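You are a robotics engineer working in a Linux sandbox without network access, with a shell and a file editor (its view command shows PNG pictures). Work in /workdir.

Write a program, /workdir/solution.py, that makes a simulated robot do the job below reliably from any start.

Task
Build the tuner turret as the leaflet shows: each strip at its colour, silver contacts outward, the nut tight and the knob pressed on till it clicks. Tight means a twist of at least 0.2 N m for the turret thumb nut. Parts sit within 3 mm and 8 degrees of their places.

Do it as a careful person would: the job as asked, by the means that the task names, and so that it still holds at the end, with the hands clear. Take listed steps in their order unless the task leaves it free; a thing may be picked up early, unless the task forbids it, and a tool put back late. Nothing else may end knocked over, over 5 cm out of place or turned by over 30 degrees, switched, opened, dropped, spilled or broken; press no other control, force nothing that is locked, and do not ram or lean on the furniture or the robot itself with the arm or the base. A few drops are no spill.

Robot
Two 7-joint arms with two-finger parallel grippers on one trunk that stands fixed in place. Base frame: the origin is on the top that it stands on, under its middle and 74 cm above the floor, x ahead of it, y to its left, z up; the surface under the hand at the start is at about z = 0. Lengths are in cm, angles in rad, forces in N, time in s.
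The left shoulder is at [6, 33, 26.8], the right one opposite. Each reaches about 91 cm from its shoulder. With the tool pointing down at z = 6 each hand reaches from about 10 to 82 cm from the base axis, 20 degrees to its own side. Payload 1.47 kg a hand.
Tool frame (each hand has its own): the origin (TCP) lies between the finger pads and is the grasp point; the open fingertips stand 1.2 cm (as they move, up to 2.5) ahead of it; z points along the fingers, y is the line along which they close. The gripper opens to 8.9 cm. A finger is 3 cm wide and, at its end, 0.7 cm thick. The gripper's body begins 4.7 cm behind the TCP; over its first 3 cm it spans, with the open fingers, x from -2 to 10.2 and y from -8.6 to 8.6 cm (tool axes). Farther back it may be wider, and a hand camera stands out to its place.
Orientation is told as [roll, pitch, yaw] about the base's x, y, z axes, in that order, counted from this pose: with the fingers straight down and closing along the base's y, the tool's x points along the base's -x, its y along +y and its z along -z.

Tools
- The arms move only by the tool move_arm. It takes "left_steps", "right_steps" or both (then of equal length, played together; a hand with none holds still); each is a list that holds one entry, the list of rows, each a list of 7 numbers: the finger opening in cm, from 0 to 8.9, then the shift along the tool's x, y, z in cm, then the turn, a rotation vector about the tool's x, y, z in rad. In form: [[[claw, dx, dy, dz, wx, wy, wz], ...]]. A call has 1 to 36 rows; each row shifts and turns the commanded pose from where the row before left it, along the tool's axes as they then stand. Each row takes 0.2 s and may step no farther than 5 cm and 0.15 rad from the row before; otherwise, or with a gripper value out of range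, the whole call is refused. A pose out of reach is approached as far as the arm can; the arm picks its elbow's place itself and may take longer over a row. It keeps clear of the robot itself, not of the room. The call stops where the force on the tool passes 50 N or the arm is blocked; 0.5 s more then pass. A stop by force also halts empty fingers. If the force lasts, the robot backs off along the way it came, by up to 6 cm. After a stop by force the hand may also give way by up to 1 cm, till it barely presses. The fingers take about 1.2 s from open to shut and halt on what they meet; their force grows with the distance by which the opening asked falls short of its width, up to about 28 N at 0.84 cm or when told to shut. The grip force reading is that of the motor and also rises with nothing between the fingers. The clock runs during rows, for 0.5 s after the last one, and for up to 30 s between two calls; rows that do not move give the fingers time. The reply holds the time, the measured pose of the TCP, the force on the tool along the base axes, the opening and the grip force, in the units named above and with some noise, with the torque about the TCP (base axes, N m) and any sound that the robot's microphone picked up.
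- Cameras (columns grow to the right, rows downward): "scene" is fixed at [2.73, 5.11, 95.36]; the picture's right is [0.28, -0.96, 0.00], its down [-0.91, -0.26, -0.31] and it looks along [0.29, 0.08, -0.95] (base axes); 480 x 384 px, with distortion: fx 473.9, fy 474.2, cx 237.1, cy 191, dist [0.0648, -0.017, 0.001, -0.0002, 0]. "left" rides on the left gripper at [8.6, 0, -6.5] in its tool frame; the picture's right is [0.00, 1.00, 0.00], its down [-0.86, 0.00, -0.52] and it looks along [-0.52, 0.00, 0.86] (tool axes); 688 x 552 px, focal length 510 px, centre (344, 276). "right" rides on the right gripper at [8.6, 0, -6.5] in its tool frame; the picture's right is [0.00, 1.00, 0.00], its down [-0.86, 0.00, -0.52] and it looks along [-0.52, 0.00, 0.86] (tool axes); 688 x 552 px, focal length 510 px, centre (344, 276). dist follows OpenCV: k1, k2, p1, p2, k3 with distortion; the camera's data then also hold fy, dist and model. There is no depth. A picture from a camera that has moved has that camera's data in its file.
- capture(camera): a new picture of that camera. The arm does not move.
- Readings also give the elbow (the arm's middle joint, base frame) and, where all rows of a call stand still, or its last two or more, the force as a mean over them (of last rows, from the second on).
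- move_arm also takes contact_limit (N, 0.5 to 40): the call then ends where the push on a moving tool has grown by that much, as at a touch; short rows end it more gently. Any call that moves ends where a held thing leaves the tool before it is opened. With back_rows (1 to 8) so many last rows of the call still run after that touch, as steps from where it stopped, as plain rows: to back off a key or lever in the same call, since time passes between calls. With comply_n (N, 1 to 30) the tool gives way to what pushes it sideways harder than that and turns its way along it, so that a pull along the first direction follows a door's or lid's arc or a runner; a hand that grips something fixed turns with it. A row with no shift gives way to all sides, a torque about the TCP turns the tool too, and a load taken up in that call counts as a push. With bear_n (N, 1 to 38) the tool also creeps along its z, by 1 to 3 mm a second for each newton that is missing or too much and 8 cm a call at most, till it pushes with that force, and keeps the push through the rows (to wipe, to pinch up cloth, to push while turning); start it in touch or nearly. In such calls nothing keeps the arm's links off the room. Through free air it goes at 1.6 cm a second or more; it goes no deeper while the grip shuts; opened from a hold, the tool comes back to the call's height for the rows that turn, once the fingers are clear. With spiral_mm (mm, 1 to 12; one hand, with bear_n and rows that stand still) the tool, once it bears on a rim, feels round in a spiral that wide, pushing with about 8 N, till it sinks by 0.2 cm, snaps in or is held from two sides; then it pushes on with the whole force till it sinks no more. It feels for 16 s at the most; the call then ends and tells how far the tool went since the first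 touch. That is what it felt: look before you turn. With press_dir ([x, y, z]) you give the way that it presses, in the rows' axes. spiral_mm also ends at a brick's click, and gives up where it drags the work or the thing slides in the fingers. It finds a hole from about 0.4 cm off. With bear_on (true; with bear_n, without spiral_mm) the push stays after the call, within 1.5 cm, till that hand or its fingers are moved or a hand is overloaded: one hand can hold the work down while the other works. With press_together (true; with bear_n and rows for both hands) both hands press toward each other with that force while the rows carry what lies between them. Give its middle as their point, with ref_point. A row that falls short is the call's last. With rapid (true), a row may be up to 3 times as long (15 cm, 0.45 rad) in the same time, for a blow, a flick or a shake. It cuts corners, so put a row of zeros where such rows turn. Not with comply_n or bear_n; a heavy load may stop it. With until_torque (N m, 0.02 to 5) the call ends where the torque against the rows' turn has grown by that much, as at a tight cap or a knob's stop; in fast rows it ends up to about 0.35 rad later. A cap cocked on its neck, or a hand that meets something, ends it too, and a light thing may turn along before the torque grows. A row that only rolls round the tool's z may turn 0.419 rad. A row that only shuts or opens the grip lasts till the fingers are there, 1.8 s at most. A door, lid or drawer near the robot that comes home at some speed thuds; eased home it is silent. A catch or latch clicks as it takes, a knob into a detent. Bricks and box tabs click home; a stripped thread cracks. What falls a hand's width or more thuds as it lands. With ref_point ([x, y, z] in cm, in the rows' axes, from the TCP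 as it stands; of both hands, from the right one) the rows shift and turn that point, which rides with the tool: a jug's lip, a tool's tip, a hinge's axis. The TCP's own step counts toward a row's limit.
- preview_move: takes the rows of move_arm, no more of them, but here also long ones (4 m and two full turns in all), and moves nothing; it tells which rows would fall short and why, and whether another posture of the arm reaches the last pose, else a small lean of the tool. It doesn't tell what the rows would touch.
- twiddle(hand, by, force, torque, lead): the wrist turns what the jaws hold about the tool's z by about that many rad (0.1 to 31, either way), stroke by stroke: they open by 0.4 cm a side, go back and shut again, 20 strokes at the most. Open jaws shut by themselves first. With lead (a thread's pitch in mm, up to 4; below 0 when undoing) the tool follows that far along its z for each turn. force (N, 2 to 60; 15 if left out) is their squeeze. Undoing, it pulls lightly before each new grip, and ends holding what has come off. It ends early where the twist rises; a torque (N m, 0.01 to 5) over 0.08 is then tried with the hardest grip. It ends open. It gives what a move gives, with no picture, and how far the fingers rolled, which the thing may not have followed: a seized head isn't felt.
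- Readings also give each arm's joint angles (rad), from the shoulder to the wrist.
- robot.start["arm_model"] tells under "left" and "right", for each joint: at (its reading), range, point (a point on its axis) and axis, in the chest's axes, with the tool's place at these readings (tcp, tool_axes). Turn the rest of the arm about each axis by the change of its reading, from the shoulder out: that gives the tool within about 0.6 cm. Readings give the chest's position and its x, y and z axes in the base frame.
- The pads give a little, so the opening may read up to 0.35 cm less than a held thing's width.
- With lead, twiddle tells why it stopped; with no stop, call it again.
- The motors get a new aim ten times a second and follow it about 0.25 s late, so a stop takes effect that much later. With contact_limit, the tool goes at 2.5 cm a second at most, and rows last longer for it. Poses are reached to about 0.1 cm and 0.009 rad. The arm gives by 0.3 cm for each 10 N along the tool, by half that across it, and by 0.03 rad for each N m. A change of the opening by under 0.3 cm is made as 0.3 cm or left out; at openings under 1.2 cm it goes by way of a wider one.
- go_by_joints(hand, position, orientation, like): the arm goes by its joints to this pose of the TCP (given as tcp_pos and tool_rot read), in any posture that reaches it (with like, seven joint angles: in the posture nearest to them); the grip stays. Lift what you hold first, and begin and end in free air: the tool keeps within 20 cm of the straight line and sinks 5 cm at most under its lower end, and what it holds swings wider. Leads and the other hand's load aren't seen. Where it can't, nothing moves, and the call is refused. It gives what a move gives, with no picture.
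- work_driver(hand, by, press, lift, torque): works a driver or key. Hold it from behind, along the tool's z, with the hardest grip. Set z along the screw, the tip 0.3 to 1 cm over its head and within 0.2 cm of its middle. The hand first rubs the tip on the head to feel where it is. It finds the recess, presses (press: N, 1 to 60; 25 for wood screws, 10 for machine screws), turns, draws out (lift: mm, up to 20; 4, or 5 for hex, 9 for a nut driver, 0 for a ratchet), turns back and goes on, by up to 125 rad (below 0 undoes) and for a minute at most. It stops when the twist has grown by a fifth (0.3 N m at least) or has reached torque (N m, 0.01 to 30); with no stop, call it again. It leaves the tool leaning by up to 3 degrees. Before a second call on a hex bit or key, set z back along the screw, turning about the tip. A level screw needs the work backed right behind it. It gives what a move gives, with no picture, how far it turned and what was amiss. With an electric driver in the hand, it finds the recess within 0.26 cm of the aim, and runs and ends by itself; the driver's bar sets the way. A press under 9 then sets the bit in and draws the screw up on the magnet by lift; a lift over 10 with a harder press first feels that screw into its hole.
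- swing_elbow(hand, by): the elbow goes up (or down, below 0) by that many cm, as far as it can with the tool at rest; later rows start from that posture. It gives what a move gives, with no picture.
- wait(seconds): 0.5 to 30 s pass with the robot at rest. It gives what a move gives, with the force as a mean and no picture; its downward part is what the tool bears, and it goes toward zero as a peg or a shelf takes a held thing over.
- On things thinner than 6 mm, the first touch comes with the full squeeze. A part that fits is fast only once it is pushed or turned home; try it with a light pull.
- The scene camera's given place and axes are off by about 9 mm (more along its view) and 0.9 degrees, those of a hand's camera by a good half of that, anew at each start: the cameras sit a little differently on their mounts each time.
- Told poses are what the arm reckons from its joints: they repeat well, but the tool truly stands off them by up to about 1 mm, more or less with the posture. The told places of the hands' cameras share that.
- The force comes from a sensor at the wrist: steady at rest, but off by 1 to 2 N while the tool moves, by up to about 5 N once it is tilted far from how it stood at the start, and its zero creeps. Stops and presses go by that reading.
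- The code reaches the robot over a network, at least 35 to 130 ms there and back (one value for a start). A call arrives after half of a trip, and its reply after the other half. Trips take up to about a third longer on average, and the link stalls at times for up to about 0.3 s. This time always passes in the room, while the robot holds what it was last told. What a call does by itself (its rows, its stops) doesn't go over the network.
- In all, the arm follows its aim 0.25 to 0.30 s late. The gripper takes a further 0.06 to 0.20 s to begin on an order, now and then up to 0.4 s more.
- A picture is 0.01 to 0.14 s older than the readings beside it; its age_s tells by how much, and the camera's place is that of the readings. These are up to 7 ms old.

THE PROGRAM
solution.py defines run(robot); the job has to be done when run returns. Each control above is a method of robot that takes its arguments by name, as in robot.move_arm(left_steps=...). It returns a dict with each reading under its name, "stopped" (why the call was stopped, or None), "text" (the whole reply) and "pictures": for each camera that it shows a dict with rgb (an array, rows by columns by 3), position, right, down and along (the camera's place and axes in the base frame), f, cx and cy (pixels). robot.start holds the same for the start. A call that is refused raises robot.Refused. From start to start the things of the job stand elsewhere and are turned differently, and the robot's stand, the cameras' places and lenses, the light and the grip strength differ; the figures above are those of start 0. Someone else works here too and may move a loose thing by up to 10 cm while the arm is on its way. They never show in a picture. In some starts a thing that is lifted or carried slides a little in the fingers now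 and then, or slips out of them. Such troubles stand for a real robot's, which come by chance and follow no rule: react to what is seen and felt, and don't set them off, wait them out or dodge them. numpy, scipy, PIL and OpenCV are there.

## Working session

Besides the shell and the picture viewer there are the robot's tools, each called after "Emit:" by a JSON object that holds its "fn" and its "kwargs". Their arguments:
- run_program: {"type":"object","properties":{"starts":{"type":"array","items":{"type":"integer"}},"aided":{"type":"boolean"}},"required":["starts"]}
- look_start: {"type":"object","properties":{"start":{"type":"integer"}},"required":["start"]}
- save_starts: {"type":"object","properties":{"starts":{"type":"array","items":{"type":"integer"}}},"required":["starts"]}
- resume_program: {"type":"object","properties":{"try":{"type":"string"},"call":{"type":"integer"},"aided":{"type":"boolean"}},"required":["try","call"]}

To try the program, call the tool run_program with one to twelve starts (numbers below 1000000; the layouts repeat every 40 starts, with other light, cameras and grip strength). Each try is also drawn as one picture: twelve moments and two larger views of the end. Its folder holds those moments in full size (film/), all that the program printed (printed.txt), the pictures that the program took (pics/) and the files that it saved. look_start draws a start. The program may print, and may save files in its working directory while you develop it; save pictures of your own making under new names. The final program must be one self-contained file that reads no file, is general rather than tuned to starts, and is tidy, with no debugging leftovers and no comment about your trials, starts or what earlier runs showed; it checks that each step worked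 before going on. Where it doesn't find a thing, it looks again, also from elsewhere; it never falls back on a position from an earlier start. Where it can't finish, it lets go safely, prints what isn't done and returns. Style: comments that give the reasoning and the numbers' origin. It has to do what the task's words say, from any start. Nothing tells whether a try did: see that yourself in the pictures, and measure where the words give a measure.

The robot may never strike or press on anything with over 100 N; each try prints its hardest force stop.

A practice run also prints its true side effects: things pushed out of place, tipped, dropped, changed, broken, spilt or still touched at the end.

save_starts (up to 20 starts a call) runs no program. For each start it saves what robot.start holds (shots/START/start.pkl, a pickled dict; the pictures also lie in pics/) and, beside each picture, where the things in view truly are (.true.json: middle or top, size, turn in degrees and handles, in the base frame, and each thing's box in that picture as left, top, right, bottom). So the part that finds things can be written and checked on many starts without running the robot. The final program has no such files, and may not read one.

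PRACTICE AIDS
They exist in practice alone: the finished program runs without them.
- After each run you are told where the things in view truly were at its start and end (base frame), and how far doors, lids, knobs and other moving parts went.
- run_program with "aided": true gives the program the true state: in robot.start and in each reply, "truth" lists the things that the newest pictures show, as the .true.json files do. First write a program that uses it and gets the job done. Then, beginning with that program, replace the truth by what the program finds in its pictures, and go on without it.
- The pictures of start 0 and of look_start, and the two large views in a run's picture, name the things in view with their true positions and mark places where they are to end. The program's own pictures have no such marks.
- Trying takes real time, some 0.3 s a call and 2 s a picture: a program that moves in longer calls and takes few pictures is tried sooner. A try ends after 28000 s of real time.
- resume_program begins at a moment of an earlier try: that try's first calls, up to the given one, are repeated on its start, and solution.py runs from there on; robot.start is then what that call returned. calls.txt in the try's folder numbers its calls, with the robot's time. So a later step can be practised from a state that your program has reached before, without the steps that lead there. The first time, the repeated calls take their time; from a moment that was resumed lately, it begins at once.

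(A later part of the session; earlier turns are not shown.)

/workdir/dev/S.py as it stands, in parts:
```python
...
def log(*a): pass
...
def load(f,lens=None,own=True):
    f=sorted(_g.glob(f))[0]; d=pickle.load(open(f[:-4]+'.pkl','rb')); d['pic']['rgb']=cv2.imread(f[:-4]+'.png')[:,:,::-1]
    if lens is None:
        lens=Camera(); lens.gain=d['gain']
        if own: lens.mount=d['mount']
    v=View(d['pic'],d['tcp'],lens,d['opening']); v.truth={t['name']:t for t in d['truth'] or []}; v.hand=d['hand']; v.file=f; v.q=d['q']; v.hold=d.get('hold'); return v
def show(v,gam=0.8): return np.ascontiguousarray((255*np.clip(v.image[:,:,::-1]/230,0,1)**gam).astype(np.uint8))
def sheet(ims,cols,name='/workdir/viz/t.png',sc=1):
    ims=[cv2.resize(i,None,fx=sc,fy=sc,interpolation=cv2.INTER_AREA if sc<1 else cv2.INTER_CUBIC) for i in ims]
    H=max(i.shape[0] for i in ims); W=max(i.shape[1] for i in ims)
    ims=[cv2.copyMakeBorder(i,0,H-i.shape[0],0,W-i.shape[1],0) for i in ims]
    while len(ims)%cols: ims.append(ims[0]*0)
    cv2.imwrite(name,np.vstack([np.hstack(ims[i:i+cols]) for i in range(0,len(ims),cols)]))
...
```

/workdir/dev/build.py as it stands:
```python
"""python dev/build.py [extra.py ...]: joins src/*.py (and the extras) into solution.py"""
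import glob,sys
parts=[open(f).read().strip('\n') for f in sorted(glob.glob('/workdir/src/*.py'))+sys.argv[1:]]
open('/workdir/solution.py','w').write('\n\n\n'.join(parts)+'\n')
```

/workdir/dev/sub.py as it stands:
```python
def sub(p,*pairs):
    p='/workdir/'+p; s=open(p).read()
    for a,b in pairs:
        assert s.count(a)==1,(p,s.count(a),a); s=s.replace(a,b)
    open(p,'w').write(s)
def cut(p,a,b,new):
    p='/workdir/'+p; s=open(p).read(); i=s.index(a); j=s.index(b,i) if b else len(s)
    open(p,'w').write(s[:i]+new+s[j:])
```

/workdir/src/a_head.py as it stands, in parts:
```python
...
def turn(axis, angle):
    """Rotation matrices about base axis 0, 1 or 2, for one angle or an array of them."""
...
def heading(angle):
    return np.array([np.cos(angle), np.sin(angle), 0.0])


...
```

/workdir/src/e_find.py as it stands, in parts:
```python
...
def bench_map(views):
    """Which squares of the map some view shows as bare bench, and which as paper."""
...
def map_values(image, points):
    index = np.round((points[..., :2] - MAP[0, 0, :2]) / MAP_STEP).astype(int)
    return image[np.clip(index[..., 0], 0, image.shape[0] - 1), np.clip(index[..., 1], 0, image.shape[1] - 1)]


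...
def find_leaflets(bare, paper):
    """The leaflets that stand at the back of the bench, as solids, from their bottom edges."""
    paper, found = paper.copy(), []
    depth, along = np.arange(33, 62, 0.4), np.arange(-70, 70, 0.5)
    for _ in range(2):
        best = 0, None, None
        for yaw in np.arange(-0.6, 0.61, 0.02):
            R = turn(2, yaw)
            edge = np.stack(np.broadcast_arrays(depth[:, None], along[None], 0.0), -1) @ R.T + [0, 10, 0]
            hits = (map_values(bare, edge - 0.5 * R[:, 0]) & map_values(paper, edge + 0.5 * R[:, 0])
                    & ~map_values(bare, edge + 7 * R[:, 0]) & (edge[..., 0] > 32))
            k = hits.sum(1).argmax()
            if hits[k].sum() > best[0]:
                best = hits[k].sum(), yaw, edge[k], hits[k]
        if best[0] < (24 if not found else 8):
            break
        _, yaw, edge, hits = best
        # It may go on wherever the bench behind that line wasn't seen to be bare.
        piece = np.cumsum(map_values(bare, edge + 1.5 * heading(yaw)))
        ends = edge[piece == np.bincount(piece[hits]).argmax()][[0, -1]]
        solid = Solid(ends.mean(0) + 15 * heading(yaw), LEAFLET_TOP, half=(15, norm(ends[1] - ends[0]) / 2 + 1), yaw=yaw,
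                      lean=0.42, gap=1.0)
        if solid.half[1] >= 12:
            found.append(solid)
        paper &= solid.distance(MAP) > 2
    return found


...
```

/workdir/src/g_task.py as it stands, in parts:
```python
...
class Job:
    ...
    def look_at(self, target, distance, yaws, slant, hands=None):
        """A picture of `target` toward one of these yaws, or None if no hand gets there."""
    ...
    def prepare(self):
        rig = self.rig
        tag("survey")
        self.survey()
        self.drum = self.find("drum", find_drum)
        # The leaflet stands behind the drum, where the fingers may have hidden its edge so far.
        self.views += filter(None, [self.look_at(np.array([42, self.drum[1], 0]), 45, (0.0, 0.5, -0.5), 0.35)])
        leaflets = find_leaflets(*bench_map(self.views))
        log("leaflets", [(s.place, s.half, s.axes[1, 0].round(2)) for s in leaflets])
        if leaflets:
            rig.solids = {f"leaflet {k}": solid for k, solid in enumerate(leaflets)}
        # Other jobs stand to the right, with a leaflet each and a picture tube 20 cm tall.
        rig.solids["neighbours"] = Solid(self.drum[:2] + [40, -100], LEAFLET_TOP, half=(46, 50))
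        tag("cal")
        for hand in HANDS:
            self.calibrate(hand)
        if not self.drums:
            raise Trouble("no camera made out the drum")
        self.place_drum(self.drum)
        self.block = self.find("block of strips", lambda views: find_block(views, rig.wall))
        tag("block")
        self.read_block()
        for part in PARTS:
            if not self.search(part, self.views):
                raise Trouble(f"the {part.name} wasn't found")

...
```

```bash
cd /workdir; cat src/a_head.py src/d_view.py; ls runs/043_start136 | head -40; head -30 runs/043_start136/log.txt
```

```text
from collections import namedtuple
from contextlib import suppress
from functools import cached_property
from itertools import chain, islice, product

import cv2
import numpy as np
from scipy.ndimage import maximum_filter
from scipy.optimize import least_squares, linear_sum_assignment
from scipy.spatial.transform import Rotation
from scipy.special import expit

PI = np.pi
UP = np.array([0.0, 0.0, 1.0])
HANDS = ("left", "right")


def other_hand(hand):
    return HANDS[1 - HANDS.index(hand)]


def turn(axis, angle):
    """Rotation matrices about base axis 0, 1 or 2, for one angle or an array of them."""
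    angle = np.asarray(angle, float)
    i, j = (axis + 1) % 3, (axis + 2) % 3
    R = np.zeros(angle.shape + (3, 3))
    R[..., axis, axis] = 1
    R[..., i, i] = R[..., j, j] = np.cos(angle)
    R[..., j, i] = np.sin(angle)
    R[..., i, j] = -np.sin(angle)
    return R


def rotation(vector):
    return cv2.Rodrigues(np.asarray(vector, float))[0]


def rotation_vector(R):
    return Rotation.from_matrix(R).as_rotvec()


def wrap(angle, period=2 * PI):
    return (angle + period / 2) % period - period / 2


def heading(angle):
    return np.array([np.cos(angle), np.sin(angle), 0.0])


def at_height(place, z):
    return np.array([place[0], place[1], z], float)


def norm(v):
    return np.linalg.norm(v, axis=-1)


TOOL_DOWN = np.diag([-1.0, 1.0, -1.0])      # the tool's axes at roll = pitch = yaw = 0


def tool_axes(yaw, pitch=0.0, roll=0.0):
    """The tool's axes; the camera then rides on the side that faces away from `yaw`."""
    return turn(2, yaw) @ turn(1, pitch) @ turn(0, roll) @ TOOL_DOWN


def tool_angles(R):
    return Rotation.from_matrix(R @ TOOL_DOWN).as_euler("xyz")
# ---------------------------------------------------------------------------------------------
# Pictures from the hand cameras.
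# ---------------------------------------------------------------------------------------------

CAMERA_PLACE = np.array([8.6, 0.0, -6.5])
CAMERA_TILT = np.arcsin(0.517)              # the camera looks this far in from the tool's z
CAMERA_AXES = turn(1, -CAMERA_TILT) @ turn(2, PI / 2)


BENCH = np.array([85.0, 100.0, 84.0])       # the bench's green, to which all pictures are balanced


class Camera:
    """What has been learnt about one hand camera."""

    def __init__(self):
        self.mount = np.zeros(6)    # how far it sits off its told mounting: shift (tool axes), turn (its own)
        self.gain = np.ones(3)      # takes out its brightness and colour cast

    def balance(self, image):
        red, green, blue = image[::4, ::4].reshape(-1, 3).T + 3
        greenish = (np.abs(np.log(green * green / (red * blue)) - 0.36) < 0.12) & (green > np.maximum(red, 30))
        if greenish.mean() > 0.08:
            self.gain = BENCH / np.median(image[::4, ::4].reshape(-1, 3)[greenish], 0)
        return (image * self.gain).astype(np.float32)


class View:
    """One picture and the tool pose it was taken from. A better calibration improves it later on."""

    def __init__(self, picture, tool_place, lens, opening):
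        self.image = lens.balance(cv2.GaussianBlur(picture["rgb"].astype(np.float32), (0, 0), 0.7))
        self.size = np.array(self.image.shape[1::-1])
        self.focal, self.centre = picture["f"], np.array([picture["cx"], picture["cy"]]) - 0.5
        told = Rotation.from_matrix(np.array([picture["right"], picture["down"], picture["along"]]).T)
        self.tool_place, self.tool_axes = np.array(tool_place, float), told.as_matrix() @ CAMERA_AXES.T
        self.lens, self.opening = lens, opening

    @cached_property
    def tint(self):
        """log(green / red) and log(green / blue) of each pixel, which shadows leave as they are."""
        logs = np.log(cv2.GaussianBlur(self.image, (0, 0), 0.6) + 3)
        return logs[..., 1:2] - logs[..., ::2]

    @cached_property
    def bench(self):
        """1 where the bare bench shows, else 0."""
        off = self.tint - np.log(BENCH[1] / BENCH[::2]) + 0.006
        return ((np.abs(off.sum(-1)) < 0.13) & (np.abs(off[..., 0] - off[..., 1]) < 0.13)
                & (self.image[..., 1] > 28) & (self.image[..., 1] < 190)).astype(np.float32)

    @cached_property
    def fingers(self):
        """1 where the hand's own fingers fill the picture."""
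        mask = np.zeros(self.image.shape[:2], np.uint8)
        w, tip = self.opening / 2, reach_of_tips(self.opening)
        # Half the width, outer side, rear and front of the pad, of its backing and of the knuckle.
        for half, outer, rear, front in ((1.55, 0.8, -5.6, 0.1), (0.9, 1.55, -6.0, -0.8), (1.6, 2.6, -7.0, -4.3)):
            for side in (1, -1):
                box = np.array([(x, side * (w + y), tip + z) for x in (-half, half)
                                for y in (-0.03, outer) for z in (rear, front)])
                corners = self.pixels(self.tool_place + box @ self.tool_axes.T)
                cv2.fillConvexPoly(mask, cv2.convexHull(np.round(corners).astype(np.int32)), 1)
        # Before the calibration the fingers may show 30 pixels off.
        return cv2.dilate(mask, np.ones((5, 5) if self.lens.mount.any() else (61, 61), np.uint8))

    def camera(self):
        return (self.tool_place + self.tool_axes @ (CAMERA_PLACE + self.lens.mount[:3]),
                self.tool_axes @ CAMERA_AXES @ rotation(self.lens.mount[3:]))

    def pixels(self, points):
        place, axes = self.camera()
        local = (points - place) @ axes
        return self.centre + self.focal * local[..., :2] / np.maximum(local[..., 2:], 0.1)

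    def points(self, pixels, z):
        """Where the rays through these pixels meet the level z."""
        place, axes = self.camera()
        flat = (np.asarray(pixels, float) - self.centre) / self.focal
        rays = np.concatenate([flat, np.ones(flat.shape[:-1] + (1,))], -1) @ axes.T
        return place + rays * (z - place[2]) / np.minimum(rays[..., 2:], -1e-3)

    def sample(self, pixels, image=None):
        image = self.image if image is None else image
        flat = np.asarray(pixels, np.float32).reshape(-1, 2)
        padded = np.resize(flat, (len(flat) // 1000 + 1, 1000, 2))      # remap wants short sides
        values = cv2.remap(image, padded, None, cv2.INTER_LINEAR, borderMode=cv2.BORDER_REPLICATE)
        return values.reshape((-1,) + image.shape[2:])[:len(flat)].reshape(pixels.shape[:-1] + image.shape[2:])

    def shows(self, pixels):
        """Which of these pixels lie in the picture and beside the fingers."""
        return ((pixels > 3) & (pixels < self.size - 4)).all(-1) & (self.sample(pixels, self.fingers) == 0)

    def edges(self, pixels, normals, reach):
        """How far along each normal the likeliest edge lies, how strong it is and whether there is one."""
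        steps = np.arange(-reach - 1, reach + 1.01, 0.5)
        across = pixels[:, None] + normals[:, None] * steps[:, None]
        sideways = normals[:, None, ::-1] * [-1, 1]
        profile = sum(self.sample(across + k * sideways) for k in (-1, 0, 1)) / 3
        slope, steps = norm(profile[:, 2:] - profile[:, :-2]), steps[1:-1]
        best = (slope * np.exp(-0.5 * (steps / reach) ** 2))[:, 1:-1].argmax(1) + 1
        before, peak, after = (slope[np.arange(len(best)), best + k] for k in (-1, 0, 1))
        offset = steps[best] + 0.25 * (before - after) / np.minimum(before - 2 * peak + after, -1e-6)
        return offset, peak, (peak >= before) & (peak >= after) & (peak > 4)


def edge_pixels(view, points, tangents):
    pixels = view.pixels(points)
    along = view.pixels(points + 0.01 * tangents) - pixels
    return pixels, along[..., ::-1] * [1, -1] / (norm(along)[..., None] + 1e-12)


def fit(views, model, guess, reaches=(6, 4, 2.5, 2), doubt=None):
    """Adjusts a model's numbers till its edges lie on those in the pictures.

    model(numbers, view) gives edge points, their tangents and which of them nothing hides; `doubt`
    is how far each number may be from its guess. Returns the numbers and the share of the edge
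    points in sight that were met to within a pixel."""
    guess = numbers = np.array(guess, float)
    for reach in reaches:
        marks, in_sight = [], 0
        for view in views:
            points, tangents, free = model(numbers, view)
            pixels, normals = edge_pixels(view, points, tangents)
            offset, _, found = view.edges(pixels, normals, reach)
            free = free & view.shows(pixels)
            in_sight += free.sum()
            use = free & found
            marks.append((use, normals[use], (pixels + normals * offset[:, None])[use]))
        if sum(use.sum() for use, _, _ in marks) < 12:
            return numbers, 0.0

        def misses(trial):
            return np.concatenate([((view.pixels(model(trial, view)[0][use]) - marked) * normals).sum(1)
                                   for view, (use, normals, marked) in zip(views, marks)])

        def residuals(trial):
            miss, scale = misses(trial), max(0.4, reach / 5)
            soft = np.sign(miss) * scale * np.sqrt(np.log1p((miss / scale) ** 2))   # stray edges count little
            return soft if doubt is None else np.r_[soft, (trial - guess) / doubt]

        numbers = least_squares(residuals, numbers, x_scale="jac", max_nfev=8).x
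    return numbers, (np.abs(misses(numbers)) < 1.0).sum() / in_sight


def sweep(view, points, tangents, shifts):
    """For each shift of these edge points, how well they lie on edges in the picture (0 to 1)."""
    pixels, normals = edge_pixels(view, points + shifts[:, None], tangents)
    slope = norm(view.sample(pixels + normals) - view.sample(pixels - normals))
    shown = view.shows(pixels)
    return (shown * slope / (slope + 15)).sum(1) / np.maximum(shown.sum(1), 0.4 * len(points))


def grid(reach, step):
    """Shifts along the bench that fill a square."""
    ticks = np.arange(-round(reach / step), round(reach / step) + 1) * step
    return np.stack(np.broadcast_arrays(ticks[:, None], ticks[None], 0.0), -1)


def circle(radius, z, count, x=0.0):
    angles = np.arange(count) * 2 * PI / count
    out = np.c_[np.cos(angles), np.sin(angles), np.zeros(count)]
    return radius * out + [x, 0, z], np.cross(UP, out)


def line(start, end, count):
    start, end = np.array(start, float), np.array(end, float)
    share = (np.arange(count) + 1.0)[:, None] / (count + 1)
    return start + share * (end - start), np.tile((end - start) / norm(end - start), (count, 1))


def rectangle(x, y, z, half_x, half_y, count):
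    corners = [(x + a * half_x, y + b * half_y, z) for a, b in ((-1, -1), (1, -1), (1, 1), (-1, 1))]
    return joined(*(line(corners[k - 1], corners[k], count) for k in range(4)))


def joined(*outlines):
    return tuple(np.vstack(arrays) for arrays in zip(*outlines))


def placed(outline, place, R):
    return outline[0] @ R.T + place, outline[1] @ R.T


def hidden(points, eye, centre, cylinders):
    """Which points upright cylinders (radius, low, high) about `centre` hide from the eye."""
    ray = eye - points
    nearest = ((centre[:2] - points[..., :2]) * ray[..., :2]).sum(-1) / (norm(ray[..., :2]) ** 2 + 1e-9)
    result = np.zeros(points.shape[:-1], bool)
    for radius, low, high in cylinders:
        enter, leave = (np.clip((centre[2] + z - points[..., 2]) / ray[..., 2], 0, 1) for z in (low, high))
        closest = points[..., :2] + np.clip(nearest, enter, leave)[..., None] * ray[..., :2]
        result |= (leave > enter + 1e-4) & (norm(closest - centre[:2]) < radius)
    return result


def look_pose(target, distance, yaw, slant=0.0, spin=0.0):
    """The tool pose in which the camera looks at `target`, `slant` off the vertical toward `yaw`.

    `spin` turns the hand about the line of sight."""
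    R = tool_axes(yaw, CAMERA_TILT - slant) @ rotation(spin * CAMERA_AXES[:, 2])
    return target - R @ (distance * CAMERA_AXES[:, 2] + CAMERA_PLACE), R
calls.txt
film
film.png
log.txt
pics
printed.txt
solution.py
v001_right_survey.pkl
v001_right_survey.png
v002_right_survey.pkl
v002_right_survey.png
v003_left_survey.pkl
v003_left_survey.png
v004_left_survey.pkl
v004_left_survey.png
v005_left_cal.pkl
v005_left_cal.png
v006_left_cal.pkl
v006_left_cal.png
v007_left_cal.pkl
v007_left_cal.png
v008_left_cal.pkl
v008_left_cal.png
v009_left_cal.pkl
v009_left_cal.png
v010_right_cal.pkl
v010_right_cal.png
v011_right_cal.pkl
v011_right_cal.png
v012_right_cal.pkl
v012_right_cal.png
v013_right_cal.pkl
v013_right_cal.png
v014_right_cal.pkl
v014_right_cal.png
v015_right_block.pkl
v015_right_block.png
v016_right_block.pkl
v016_right_block.png
v017_right_block.pkl
===== survey
leg left off 0.01 [27.45 30.82 28.98] 4.7
leg left off 0.02 [26.89 20.39 31.54] 4.6
leg left off 0.03 [20.11  7.98 34.41] 3.1
leg left off 0.04 [13.1  -2.81 41.85] 3.1
leg left off 0.03 [ 7.01 -9.83 55.03] 2.5
leg left off 0.0 [  6.7  -15.72  66.05] 2.9
leg left off 0.04 [ 10.03 -17.99  78.12] 2.9
leg left off 0.16 [ 15.32 -16.51  88.45] 4.4
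leg left off 0.32 [ 20.38 -12.3   95.41] 4.5
leg left off 0.55 [23.81 -7.03 98.58] 4.5
leg left off 0.15 [ 24.56 -15.81  89.86] 4.6
leg left off 0.08 [ 30.92 -18.77  81.35] 4.6
leg left off 0.02 [ 40.22 -14.62  76.21] 3.9
leg left off 0.09 [48.57 -3.9  75.97] 4.6
leg left off 0.05 [52.34 11.16 80.17] 4.6
  move_arm right t=24.2 p=[46.29, -0.24, 33.39] F=[0.2, -0.1, 0.0] o=8.87  
travel right 0.0 0.3 [ 0.42 -0.15  0.07  1.77  0.28  1.99 -2.6 ]
leg right off 0.04 [38.62 -6.97 34.93] 4.8
leg right off 0.05 [ 30.   -12.    37.99] 4.8
picture v001_right_survey
travel right 0.0 0.3 [ 0.55  0.17  0.33  1.49  0.48  1.6  -1.77]
leg right off 0.0 [29.51 12.08 37.99] 4.5
picture v002_right_survey
leg right off 0.07 [ 43.99 -10.44  51.12] 4.5
leg right off 0.03 [ 38.7  -36.28  64.11] 4.5
  move_arm left t=34.0 p=[52.31, 11.17, 80.19] F=[0.5, -0.2, 0.4] o=8.87  
travel left 0.0 0.9 [-1.84  0.73  2.22  1.88 -0.3   2.21 -2.61]
leg left off 0.01 [54.48 17.65 57.77] 0.3
leg left off 0.02 [44.48 26.34 44.15] 4.5
```

```bash
cd /workdir; sed -n 268,482p src/g_task.py
```

```text
        nearby = (self.look_at(last, 36, YAWS[k:k + 4], 0.3) for k in (0, 4, 8) if last is not None)
        best = -1, None, None
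        for batch in chain([views], ([view] for view in chain(nearby, self.more_views()) if view)):
            for view in batch:
                for score, place in spot_part(view, part):
                    if score - doubt(place) > best[0]:
                        best = score - doubt(place), at_height(place, 0), view
            if best[0] > 0.62:
                break
        log("search", part.name, best[:2])
        if best[0] > (0.3 if last is None else 0.52):
            _, part.place, part.view = best
        return part.place is not last

    # ----- Taking a thing -----

    def seats(self, thing):
        """Where the thing belongs, and the yaws at which it may be put there."""
        if isinstance(thing, Strip):
            angle = self.drum[2] + SLOT_ANGLES[thing.slot]
            return at_height(self.drum, thing.seat) + SLOT_RADIUS * heading(angle), [angle]
        return at_height(self.drum, thing.seat), YAWS

    def grasps(self, thing, hands, goal, goal_yaws):
        """Yields tiers of stops over the thing from which it can be taken and brought to `goal`."""
        rig, strip = self.rig, isinstance(thing, Strip)
        # A strip fits between its neighbours only when it is held by its flanks.
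        turns = (PI, 0.0) if strip else YAWS
        crowding = {angle: 0.0 if strip else 20 * clutter(thing.view, thing, angle) for angle in turns}
        for pitches in PITCHES:
            tier = []
            for hand, pitch in product(hands, pitches):
                starts = rig.stops([hand], {angle: descent(thing, thing.place, thing.yaw + angle, pitch,
                                                           approach(thing, angle, pitch)) for angle in turns},
                                   thing.width + 1.8, cost=3 * abs(pitch))
                ends = rig.stops([hand] if starts else [],
                                 {angle: descent(thing, goal, goal_yaws[0] + angle, pitch) for angle in turns}, thing.width + 1)
                for start in starts:
                    onward = [end for end in ends if end.choice == start.choice or not strip]
                    if onward:
                        costs = toil(start.posture, np.array([end.posture for end in onward])) + [end.cost for end in onward]
                        tier.append(start._replace(cost=start.cost + costs.min() - 1 + crowding[start.choice],
                                                   choice=(thing.yaw + start.choice, pitch)))
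            yield tier

    def locate(self, thing, view):
        """Corrects the thing's place by a close look."""
        if isinstance(thing, Strip):
            place = find_head(view, thing.place, thing.yaw)
        else:
            place = find_part(view, thing, thing.place)
        if place is None:
            thing.misses.append(thing.place)
            raise Setback(f"the {thing.name} isn't where it was")
        thing.place = at_height(place, thing.place[2])
        compare(thing)

    def take(self, thing, stop):
        """Takes the thing from this stop above it."""
        rig, hand = self.rig, stop.hand
        log("take", thing.name, hand, stop.choice, thing.place)
        rig.way_up = approach(thing, *stop.choice)
        heights = (9.5,) if isinstance(thing, Strip) else (CARRY, 6.0)
        for height in heights if hand in self.drums else ():
            rig.glide(hand, *grasp_pose(thing, thing.place + height * rig.way_up, *stop.choice))
            self.locate(thing, rig.look(hand))
        tool = grasp_pose(thing, thing.place, *stop.choice)
        return self.seize(thing, (thing.place, turn(2, thing.yaw)), stop, tool, 2.5)

    def seize(self, thing, frame, stop, tool, feel):
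        """Goes down to the pose `tool`, the last `feel` cm gently, and lifts the thing whose place and axes are `frame`."""
        rig, hand = self.rig, stop.hand
        rig.glide(hand, tool[0] + feel * rig.way_up, tool[1], claw=max(rig.claw[hand], thing.width + 1.0))
        rig.glide(hand, *tool, step=0.5, contact_limit=6)
        if norm(rig.pose(hand)[0] - tool[0]) > 0.3:
            rig.shunned.append(stop)
            raise Setback(f"the fingers met something over the {thing.name}")
        hold = Hold(thing, hand, rig.aim[hand], frame)
        if abs(rig.grip(hand, 0.0) - thing.width) > 0.3:
            raise Setback(f"the fingers missed the {thing.name}")
        rig.holds[hand] = hold
        rig.rise(hand)
        return hold

    def fetch(self, thing):
        """Takes the thing with a hand that can also fit it."""
        rig, claw = self.rig, thing.width + 1.8
        stop = rig.travel(self.grasps(thing, self.drums, *self.seats(thing)), claw)
        if stop:
            return self.take(thing, stop)
        if isinstance(thing, Part):
            # Either hand may first bring it out to a free spot in the middle, where both get at it.
            spot, view = self.free_spot(), self.look_at(thing.place, 28, YAWS, 0.35)
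            if view:
                self.locate(thing, view)
                stop = rig.travel(self.grasps(thing, HANDS, spot, YAWS), claw)
            if stop:
                self.put_down(self.take(thing, stop), spot, YAWS)
                raise Setback(f"the {thing.name} has to be taken anew")
        raise Trouble(f"no arm reaches the {thing.name}")

    # ----- Putting it somewhere -----

    def carry(self, hold, place, yaws, solids=None):
        """Brings the thing over a place; returns the yaw at which it got there, or None."""
        rig = self.rig
        ways = {yaw: [hold.tool_pose(point, yaw) for point in way_down(place)] for yaw in yaws}
        stop = rig.travel([rig.stops([hold.hand], ways, solids=solids)])
        return stop and stop.choice

    def sink(self, hold, place, yaw, slack):
        """Lowers the thing to a place, feeling for the hole where it sticks; tells whether it got there."""
        rig, hand = self.rig, hold.hand
        rig.glide(hand, *hold.tool_pose(place - 0.3 * UP, yaw), step=0.3, contact_limit=5)
        for feel in ({}, {"spiral_mm": 3}, {"spiral_mm": 3}, None):
            there = hold.underside(rig.pose(hand))[2] < place[2] + slack
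            if there or feel is None:
                return there
            rig.rows(hand, [[0.0, *STILL]] * 3, bear_n=4, press_dir=(-hold.axes[:, 2]).tolist(), **feel)

    def let_go(self, hold):
        self.rig.holds.pop(hold.hand, None)
        self.rig.grip(hold.hand, hold.thing.width + 1.0)
        self.rig.rise(hold.hand)

    def unload(self, hold):
        """Where there is no way on, sets the thing straight down onto whatever is there, and returns that place."""
        rig, tool = self.rig, self.rig.aim[hold.hand]
        rig.glide(hold.hand, tool[0] - hold.underside(tool)[2] * UP, step=0.5, contact_limit=4)
        place = hold.underside(rig.pose(hold.hand))
        self.let_go(hold)
        return place

    def free_spot(self):
        """A place near the middle of the bench with 6 cm of bare bench round it, well off anything tall."""
        free = Litter(self.views).room > 6
        for solid in self.rig.solids.values():
            free &= solid.distance(MAP + 3 * UP) > 9 if solid.top > 3 else True
        if not free.any():
            raise Trouble("there is no free spot on the bench")
        return MAP[free][norm(MAP[free] - [30, 5, 0]).argmin()]

    def put_back(self, hold):
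        if isinstance(hold.thing, Strip):
            self.put_down(hold, hold.thing.place, [hold.thing.yaw])
        else:
            self.put_down(hold, self.free_spot(), YAWS)

    def put_down(self, hold, place, yaws, solids=None):
        """Sets a thing on the bench or a strip into a socket."""
        rig, thing, strip = self.rig, hold.thing, isinstance(hold.thing, Strip)
        yaw = self.carry(hold, release(thing, place), yaws, solids)
        if yaw is None:
            raise Slip(thing, self.unload(hold), "couldn't be carried to its place")
        rig.glide(hold.hand, *hold.tool_pose(place + 3.5 * UP, yaw))
        there = self.sink(hold, release(thing, place) + 0.3 * strip * UP, yaw, 0.5 if strip else 1.0)
        self.let_go(hold)
        if strip and not there:
            raise Slip(thing, place, "didn't go into a socket")
        thing.place, thing.yaw = place, yaw if strip else 0.0

    def insert(self, hold):
        """Puts a strip into its slot or a part on the spindle."""
        rig, thing, hand = self.rig, hold.thing, hold.hand
        # A strip is let go 1.4 cm early, before the fingers meet its neighbours' heads, and slides home.
        rim, gap, depth = (DRUM_TOP, 3.5, thing.seat + 1.7) if isinstance(thing, Strip) else (
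            SPINDLE_TOP, 0.6, REST.get(thing, thing.seat))
        for _ in range(3):
            seat, yaws = self.seats(thing)
            yaw = self.carry(hold, seat, yaws)
            if yaw is None:
                break
            centre = self.spindle(hand)
            if centre is None:
                continue
            compare(thing, hold, rig.pose(hand))
            place = seat + at_height(centre - self.drum[:2], 0)
            rig.glide(hand, *hold.tool_pose(at_height(place, rim + gap), yaw), step=1.5)
            try:
                home = self.sink(hold, at_height(place, depth), yaw, 0.7)
            except Slip as slip:
                if slip.place[2] > rim - 0.8:
                    raise
                home = True                 # once in the slot or on the spindle, it can only slide down
            if home:
                tool = rig.pose(hand)
                self.let_go(hold)
                return tool
            rig.rise(hand)
        self.put_back(hold)
        raise Setback(f"the {thing.name} didn't go into place")

    def fit(self, thing):
        rig = self.rig
        for _ in range(8):
            try:
                hold = self.fetch(thing)
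                tool = self.insert(hold)
                if thing is STAR:
                    self.true_star(hold.hand, tool)
                elif isinstance(thing, Strip):
                    self.check_strip(thing, hold.hand, tool)
                return
            except Setback as setback:
                reason = setback
                log("SETBACK", setback, getattr(setback, "place", ""))
            self.back_off(thing)
            if isinstance(reason, Slip):
                self.regain(thing, reason.place)
            elif isinstance(thing, Strip) or not self.search(thing, [rig.look(rig.busy)]):
                self.regain(thing, thing.place)
            if norm(thing.place - self.seats(thing)[0]) < 1.2:      # it fell just where it belongs
                if thing is STAR:
                    hand, yaw, _, centre = self.over_spindle(STAR, STAR.seat, STAR.width + 1.0, (0.0,))
```

```bash
cd /workdir; cat > /tmp/l1.py <<'E'
exec(open('/workdir/dev/S.py').read())
vs=[load(f) for f in sorted(_g.glob('/workdir/runs/043_start136/v*_survey.pkl'))]
bare,paper=bench_map(vs)
m=np.dstack([bare*255,paper*255,paper*255]).astype(np.uint8)[::-1,::-1]
sheet([show(v) for v in vs]+[m],3,sc=0.75)
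print(find_leaflets(bare,paper))
E
python /tmp/l1.py
```

```text
[]
```

View /workdir/viz/t.png

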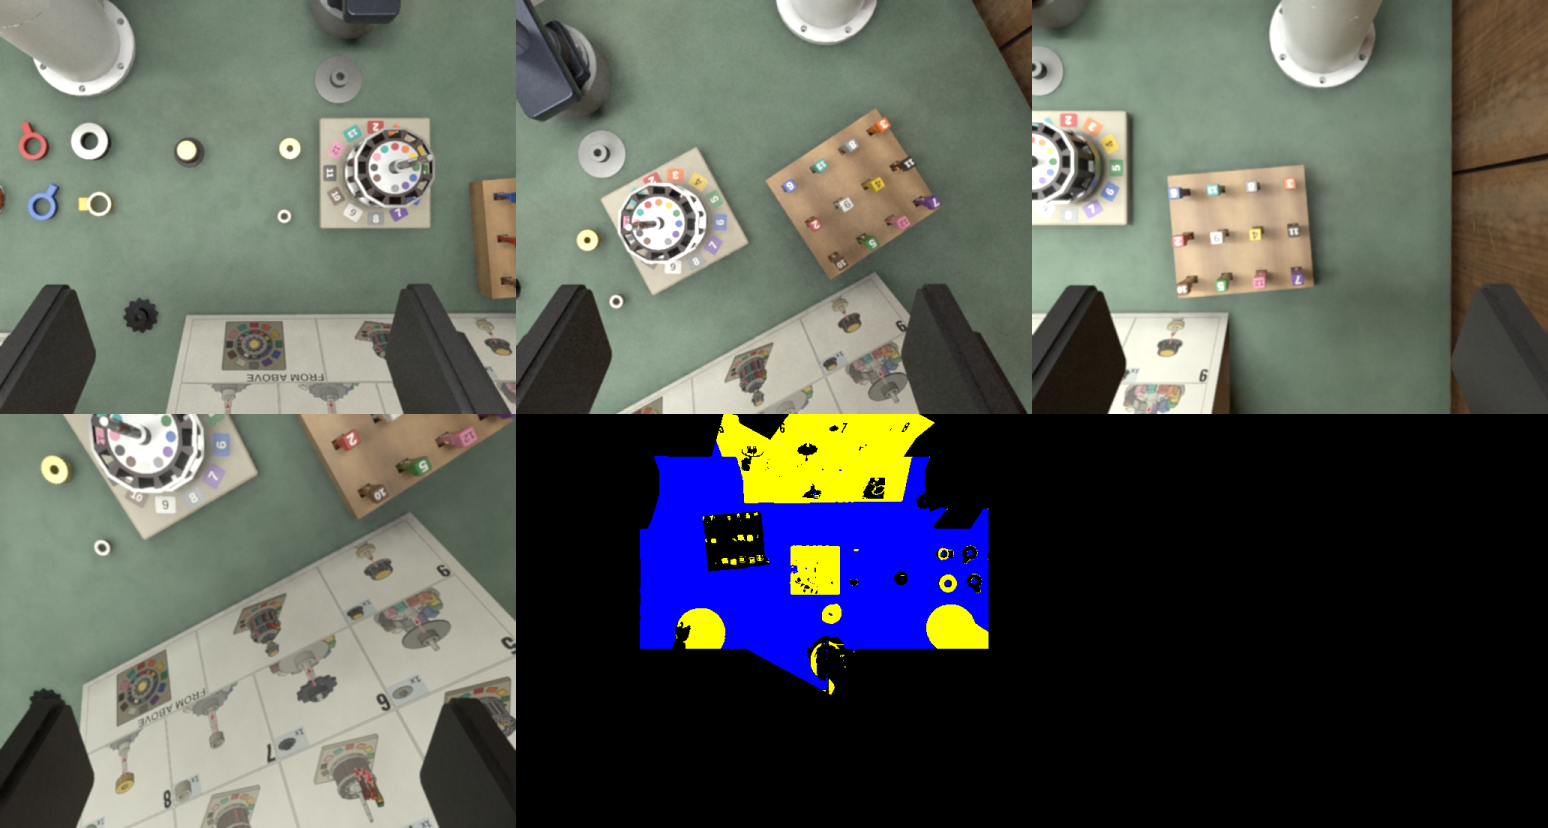

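```bash
cd /workdir; cat >> /tmp/l1.py <<'E'
depth, along = np.arange(33, 62, 0.4), np.arange(-70, 70, 0.5)
res=[]
for yaw in np.arange(-0.6, 0.61, 0.02):
    R = turn(2, yaw)
    edge = np.stack(np.broadcast_arrays(depth[:, None], along[None], 0.0), -1) @ R.T + [0, 10, 0]
    hits = (map_values(bare, edge - 0.5 * R[:, 0]) & map_values(paper, edge + 0.5 * R[:, 0]) & ~map_values(bare, edge + 7 * R[:, 0]) & (edge[..., 0] > 32))
    k = hits.sum(1).argmax(); res.append((hits[k].sum(),yaw,edge[k],hits[k]))
res.sort(key=lambda r:-r[0])
for n,yaw,e,h in res[:3]:
    print(n,yaw,e[h][[0,-1]]); b=map_values(bare, e + 1.5 * heading(yaw)); print(''.join('B' if x else ('h' if y else '.') for x,y in zip(b,h)))
E
python /tmp/l1.py; grep -n "class Solid" -A32 src/c_room.py; grep -n "37" src/f_rig.py
```

```text
[]
84 5.551115123125783e-16 [[ 39.4 -20.5   0. ]
 [ 39.4  21.    0. ]]
......................................................................BBBBBBBB.hhhhhhhhhhhhBhhhhhhhhhhhhhhhhhhhhhhhhhhhhhhhhhBhhhhhhhhhhhhhhhhhhhhhhhhhhhhhhhhhhhhhBBBBBBBBBBBBBBBBBBBBBBBBBBBBBBBBBBBBBBBBBBBBBB.......................................................................
84 0.020000000000000573 [[ 39.62 -20.71   0.  ]
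 [ 38.79  20.78   0.  ]]
....................................................................BBBBBBBB.hhhhhhhhhhhhBhhhhhhhhhhhhhhhhhhhhhhhhhhhhhhhhhBBhhhhhhhhhhhhhhhhhhhhhhhhhhhhhhhhhhhhBBBBBBBBBBBBBBBBBBBBBBBBBBBBBBBBBBBBBBBBBBBBBB.........................................................................
64 0.04000000000000059 [[ 39.87 -20.93   0.  ]
 [ 38.61  10.54   0.  ]]
................................................................BBBBBBBBBBBhhhhhhhhhhhhhBhhhhhhhhhhhhhhhhhhhhhhhhhhhhhhhhhBhhhhhhhhhhhhhhhh.....................BBBBBBBBBBBBBBBBBBBBBBBBBBBBBBBBBBBBBBBBBBBBBBB.........................................................................
19:class Solid:
20-    """An upright box with rounded corners, from which the arms keep `gap` cm away.
21-
22-    `lean` tips it backward by that much for each cm up."""
23-
24-    def __init__(self, place, top, radius=0.0, half=(0.0, 0.0), yaw=0.0, lean=0.0, gap=0.3):
25-        self.place, self.top, self.radius, self.gap = at_height(place, 0), top, radius, gap
26-        self.half, self.axes, self.lean = np.array(half), turn(2, yaw), lean
27-
28-    def distance(self, points):
29-        local = (points - self.place) @ self.axes
30-        local[..., 0] -= self.lean * local[..., 2]
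31-        outside = np.abs(local[..., :2]) - self.half
32-        aside = norm(np.maximum(outside, 0)) + np.minimum(outside.max(-1), 0) - self.radius
33-        aside /= np.hypot(1, self.lean)
34-        above = local[..., 2] - self.top
35-        return np.where((aside > 0) & (above > 0), np.hypot(aside, above), np.maximum(aside, above))
36-
37-
38-def column_balls(hand):
39-    """The column that an arm stands on, its foot and the sockets at its back."""
40-    x, y, _ = SHOULDER[hand]
41-    return np.array(_balls(0, ((x, y, 3), (x, y, 11), 5.2), ((x, y, -3), (x, y, -3), 7.5),
42-                           ((x - 7, y, 4), (x - 7, y, 7), 3.5)))[:, 1:]
43-
44-
45-def ball_gaps(centres, radii, others):
46-    """The least gap of each of n sets of balls to the fixed balls `others` (rows x, y, z, radius)."""
47-    square = (centres ** 2).sum(-1)[..., None] + (others[:, :3] ** 2).sum(-1) - 2 * centres @ others[:, :3].T
48-    return (np.sqrt(np.maximum(square, 0)) - radii[:, None] - others[:, 3]).min((1, 2))
49-
50-
51-class Space:
```

```bash
cd /workdir; cat > /tmp/e.py <<'E'
exec(open('/workdir/dev/sub.py').read())
sub('src/e_find.py',
('''    paper, found = paper.copy(), []
''','''    paper, found = paper.copy(), []
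    wide = cv2.morphologyEx(bare.astype(np.uint8), cv2.MORPH_OPEN, np.ones((9, 9)))      # a grey printed line may pass for bench
'''),
('piece = np.cumsum(map_values(bare, edge + 1.5 * heading(yaw)))','piece = np.cumsum(map_values(wide, edge + 1.5 * heading(yaw)))'))
cut('src/g_task.py','        # The leaflet stands behind the drum, where','        # Other jobs stand to the right','''        # The leaflet stands behind the drum, where the fingers may have hidden its edge so far.
        for y in self.drum[1] + np.array([0, -15, 15]):
            self.views += filter(None, [self.look_at(np.array([42, y, 0]), 45, (0.0, 0.5, -0.5), 0.35)])
            leaflets = find_leaflets(*bench_map(self.views))
            log("leaflets", [(s.place, s.half, s.axes[1, 0].round(2)) for s in leaflets])
            if leaflets:
                rig.solids = {f"leaflet {k}": solid for k, solid in enumerate(leaflets)}
                break
''')
E
cat dev/sub.py; python /tmp/e.py; grep -n "The leaflet stands behind" -B3 -A12 src/g_task.py
cat > /tmp/l2.py <<'E'
exec(open('/workdir/dev/S.py').read())
import re
for d in sorted(_g.glob('/workdir/runs/0[34]*_start*')):
    fs=sorted(_g.glob(d+'/v*_survey.pkl'))
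    if len(fs)<3 or int(d.split('/')[-1][:3])<38: continue
    try: vs=[load(f) for f in fs]
    except Exception as e: continue
    L=find_leaflets(*bench_map(vs))
    old=[l for l in open(d+'/log.txt') if l.startswith('leaflets')]
    s=int(d.split('start')[1])
    print(d.split('/')[-1], s%40, [(np.round(x.place-15*x.axes[:,0],1)[:2].tolist(), round(float(x.half[1]),1), round(float(x.axes[1,0]),2)) for x in L], '| old', re.findall(r'array\(\[15\. *, *([\d.]+) *\]\)',old[0]) if old else None)
E
python /tmp/l2.py
```

```text
def sub(p,*pairs):
    p='/workdir/'+p; s=open(p).read()
    for a,b in pairs:
        assert s.count(a)==1,(p,s.count(a),a); s=s.replace(a,b)
    open(p,'w').write(s)
def cut(p,a,b,new):
    p='/workdir/'+p; s=open(p).read(); i=s.index(a); j=s.index(b,i) if b else len(s)
    open(p,'w').write(s[:i]+new+s[j:])
167-        tag("survey")
168-        self.survey()
169-        self.drum = self.find("drum", find_drum)
170:        # The leaflet stands behind the drum, where the fingers may have hidden its edge so far.
171-        for y in self.drum[1] + np.array([0, -15, 15]):
172-            self.views += filter(None, [self.look_at(np.array([42, y, 0]), 45, (0.0, 0.5, -0.5), 0.35)])
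173-            leaflets = find_leaflets(*bench_map(self.views))
174-            log("leaflets", [(s.place, s.half, s.axes[1, 0].round(2)) for s in leaflets])
175-            if leaflets:
176-                rig.solids = {f"leaflet {k}": solid for k, solid in enumerate(leaflets)}
177-                break
178-        # Other jobs stand to the right, with a leaflet each and a picture tube 20 cm tall.
179-        rig.solids["neighbours"] = Solid(self.drum[:2] + [40, -100], LEAFLET_TOP, half=(46, 50))
180-        tag("cal")
181-        for hand in HANDS:
182-            self.calibrate(hand)
038_start100 20 [([43.3, -0.6], 22.5, 0.14)] | old None
038_start101 21 [([44.2, 10.5], 21.8, 0.04)] | old None
038_start102 22 [([42.8, 8.3], 22.2, -0.14)] | old None
038_start103 23 [([51.7, -16.2], 42.8, 0.04)] | old None
038_start104 24 [([46.6, 9.9], 21.8, -0.04)] | old None
038_start105 25 [] | old None
038_start106 26 [([53.0, 27.8], 48.5, -0.08)] | old None
038_start107 27 [([43.5, 7.3], 22.2, -0.16)] | old None
038_start108 28 [([51.0, -15.9], 33.8, 0.24)] | old None
038_start109 29 [([44.3, 9.5], 21.8, 0.04)] | old None
038_start110 30 [([51.6, 36.0], 40.5, -0.08)] | old None
038_start111 31 [([50.3, 3.2], 22.2, -0.06)] | old None
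039_start112 32 [([41.9, -1.6], 22.0, -0.12)] | old ['12.5']
039_start113 33 [([42.3, 27.5], 21.8, -0.14), ([41.3, -34.6], 27.2, -0.02)] | old ['21.75', '27.25']
039_start114 34 [([51.4, 33.4], 33.0, -0.3)] | old ['33.']
039_start115 35 [([47.9, 27.5], 22.5, 0.02), ([45.8, -38.6], 25.3, -0.06)] | old ['22.5', '25.25']
039_start116 36 [([47.4, 10.6], 22.2, 0.06)] | old ['22.25']
039_start117 37 [([44.2, 33.0], 22.5, 0.0), ([41.7, -34.8], 27.0, -0.02)] | old ['22.5', '27.']
039_start118 38 [([45.4, 17.0], 22.5, -0.18), ([40.5, -41.5], 23.8, -0.1)] | old ['22.5', '23.75']
039_start119 39 [([42.7, -3.2], 22.2, 0.06)] | old ['22.25']
040_start105 25 [([53.2, -12.0], 42.8, 0.12)] | old ['42.75']
040_start109 29 [([45.0, 10.1], 22.2, 0.04)] | old ['22.25']
040_start110 30 [([52.2, 35.2], 40.3, -0.1)] | old ['40.25']
040_start120 0 [([50.6, 9.0], 23.0, 0.0)] | old ['23.']
040_start121 1 [([44.0, -1.5], 22.0, -0.2)] | old ['22.']
040_start122 2 [([50.7, 28.3], 22.2, -0.1), ([45.1, -38.1], 24.7, -0.04)] | old ['22.25', '24.75']
040_start123 3 [([45.3, -0.7], 21.8, 0.16)] | old ['21.75']
040_start124 4 [([50.2, 32.0], 22.7, -0.14), ([47.5, -36.3], 23.8, 0.02)] | old ['19.25', '24.5']
040_start125 5 [([48.1, 16.9], 22.3, -0.08)] | old ['22.25']
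040_start126 6 [([49.2, 25.8], 22.2, -0.06), ([45.4, -38.6], 25.3, -0.06)] | old ['22.25', '25.25']
040_start127 7 [([46.0, 8.7], 23.0, 0.18)] | old ['19.25']
040_start128 8 [([53.8, -13.2], 41.5, 0.12)] | old ['23.']
042_start109 29 [([45.1, 9.6], 21.8, 0.04)] | old ['21.75']
042_start110 30 [([52.0, 35.7], 40.8, -0.08)] | old ['40.75']
042_start124 4 [([51.2, 42.1], 32.5, -0.12), ([47.5, -36.3], 23.8, 0.02)] | old ['25.5', '23.75']
042_start130 10 [([43.1, -19.5], 35.8, 0.14)] | old ['22.25']
042_start137 17 [([43.4, 7.9], 22.8, -0.02)] | old ['12.5']
042_start140 20 [([43.0, -0.9], 22.0, 0.12)] | old ['12.5', '15.5']
042_start141 21 [([45.0, 10.3], 22.0, 0.04)] | old ['22.']
042_start142 22 [([42.8, 8.9], 22.0, -0.12), ([52.2, 9.8], 70.8, 0.0)] | old ['22.']
042_start151 31 [([49.2, -19.0], 43.0, -0.02)] | old ['22.25']
042_start152 32 [([42.7, -1.4], 22.3, -0.12)] | old ['22.25']
042_start161 1 [([44.3, -1.8], 21.8, -0.2)] | old ['12.25', '17.5']
042_start163 3 [([45.9, 0.2], 22.5, 0.16)] | old ['22.5']
043_start129 9 [([49.3, 28.4], 22.8, 0.18)] | old ['22.75']
043_start131 11 [([50.8, 10.6], 23.0, 0.16)] | old ['23.']
043_start132 12 [([49.1, 16.3], 22.2, -0.02)] | old ['22.25']
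043_start133 13 [([51.8, 27.5], 31.0, 0.0), ([46.7, -37.9], 25.0, -0.04)] | old ['24.25', '25.']
043_start134 14 [([46.8, 15.8], 22.5, -0.08)] | old ['22.5']
043_start135 15 [([50.8, -17.3], 38.8, 0.1)] | old ['38.75']
043_start136 16 [([39.4, -0.2], 22.2, 0.0), ([51.1, 24.3], 40.0, -0.33)] | old []
043_start138 18 [([48.7, 8.5], 22.8, 0.16)] | old ['22.75']
043_start139 19 [([46.8, 1.6], 22.0, -0.02)] | old ['22.']
043_start143 23 [([54.1, -14.7], 41.0, 0.1)] | old ['41.']
043_start144 24 [([46.6, 9.7], 22.2, 0.02)] | old ['18.5', '25.25']
043_start146 26 [([50.5, 1.4], 22.5, -0.08)] | old ['22.5']
```

```bash
cd /workdir; python dev/build.py dev/hooks.py; cat dev/rep.sh; cat dev/final.py
```

```text
#!/bin/bash
# short report of runs
for d in "$@"; do echo "## $d $(cat $d/printed.txt | cut -c1-300 | tail -4)"; 
grep -h "SETBACK\|SLID\|LOST\|^refused\|no route\|stopped.*blocked\|^search\|^leg.*off \(0\.[3-9]\|[1-9]\)\|^lift \(0\.[3-9]\|[1-9]\)" $d/log.txt | grep -v "^search.*\(1\.0\|0\.[89]\)[0-9]*), arr" | cut -c1-200 | head -${N:-14}
echo "spirals $(grep -c spiral_mm $d/log.txt) legs $(grep -c '^leg' $d/log.txt) twiddles $(grep -c twiddle $d/log.txt) firm $(grep until_torque $d/log.txt | grep -c stopped)/$(grep -c until_torque $d/log.txt) snap $(grep -c snap $d/log.txt) thud $(grep -c thud $d/log.txt)"; done
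"""python dev/final.py: joins src/*.py into solution.py without the development calls"""
import glob,re,ast
text='\n\n\n'.join(open(f).read().strip('\n') for f in sorted(glob.glob('/workdir/src/*.py')))+'\n'
text=re.sub(r'(?m)^ *(log|keep|tag|compare|compare_stray)\(.*\n','',text)
text=text.replace(' as refusal:',':')
ast.parse(text)
open('/workdir/solution.py','w').write(text)
```

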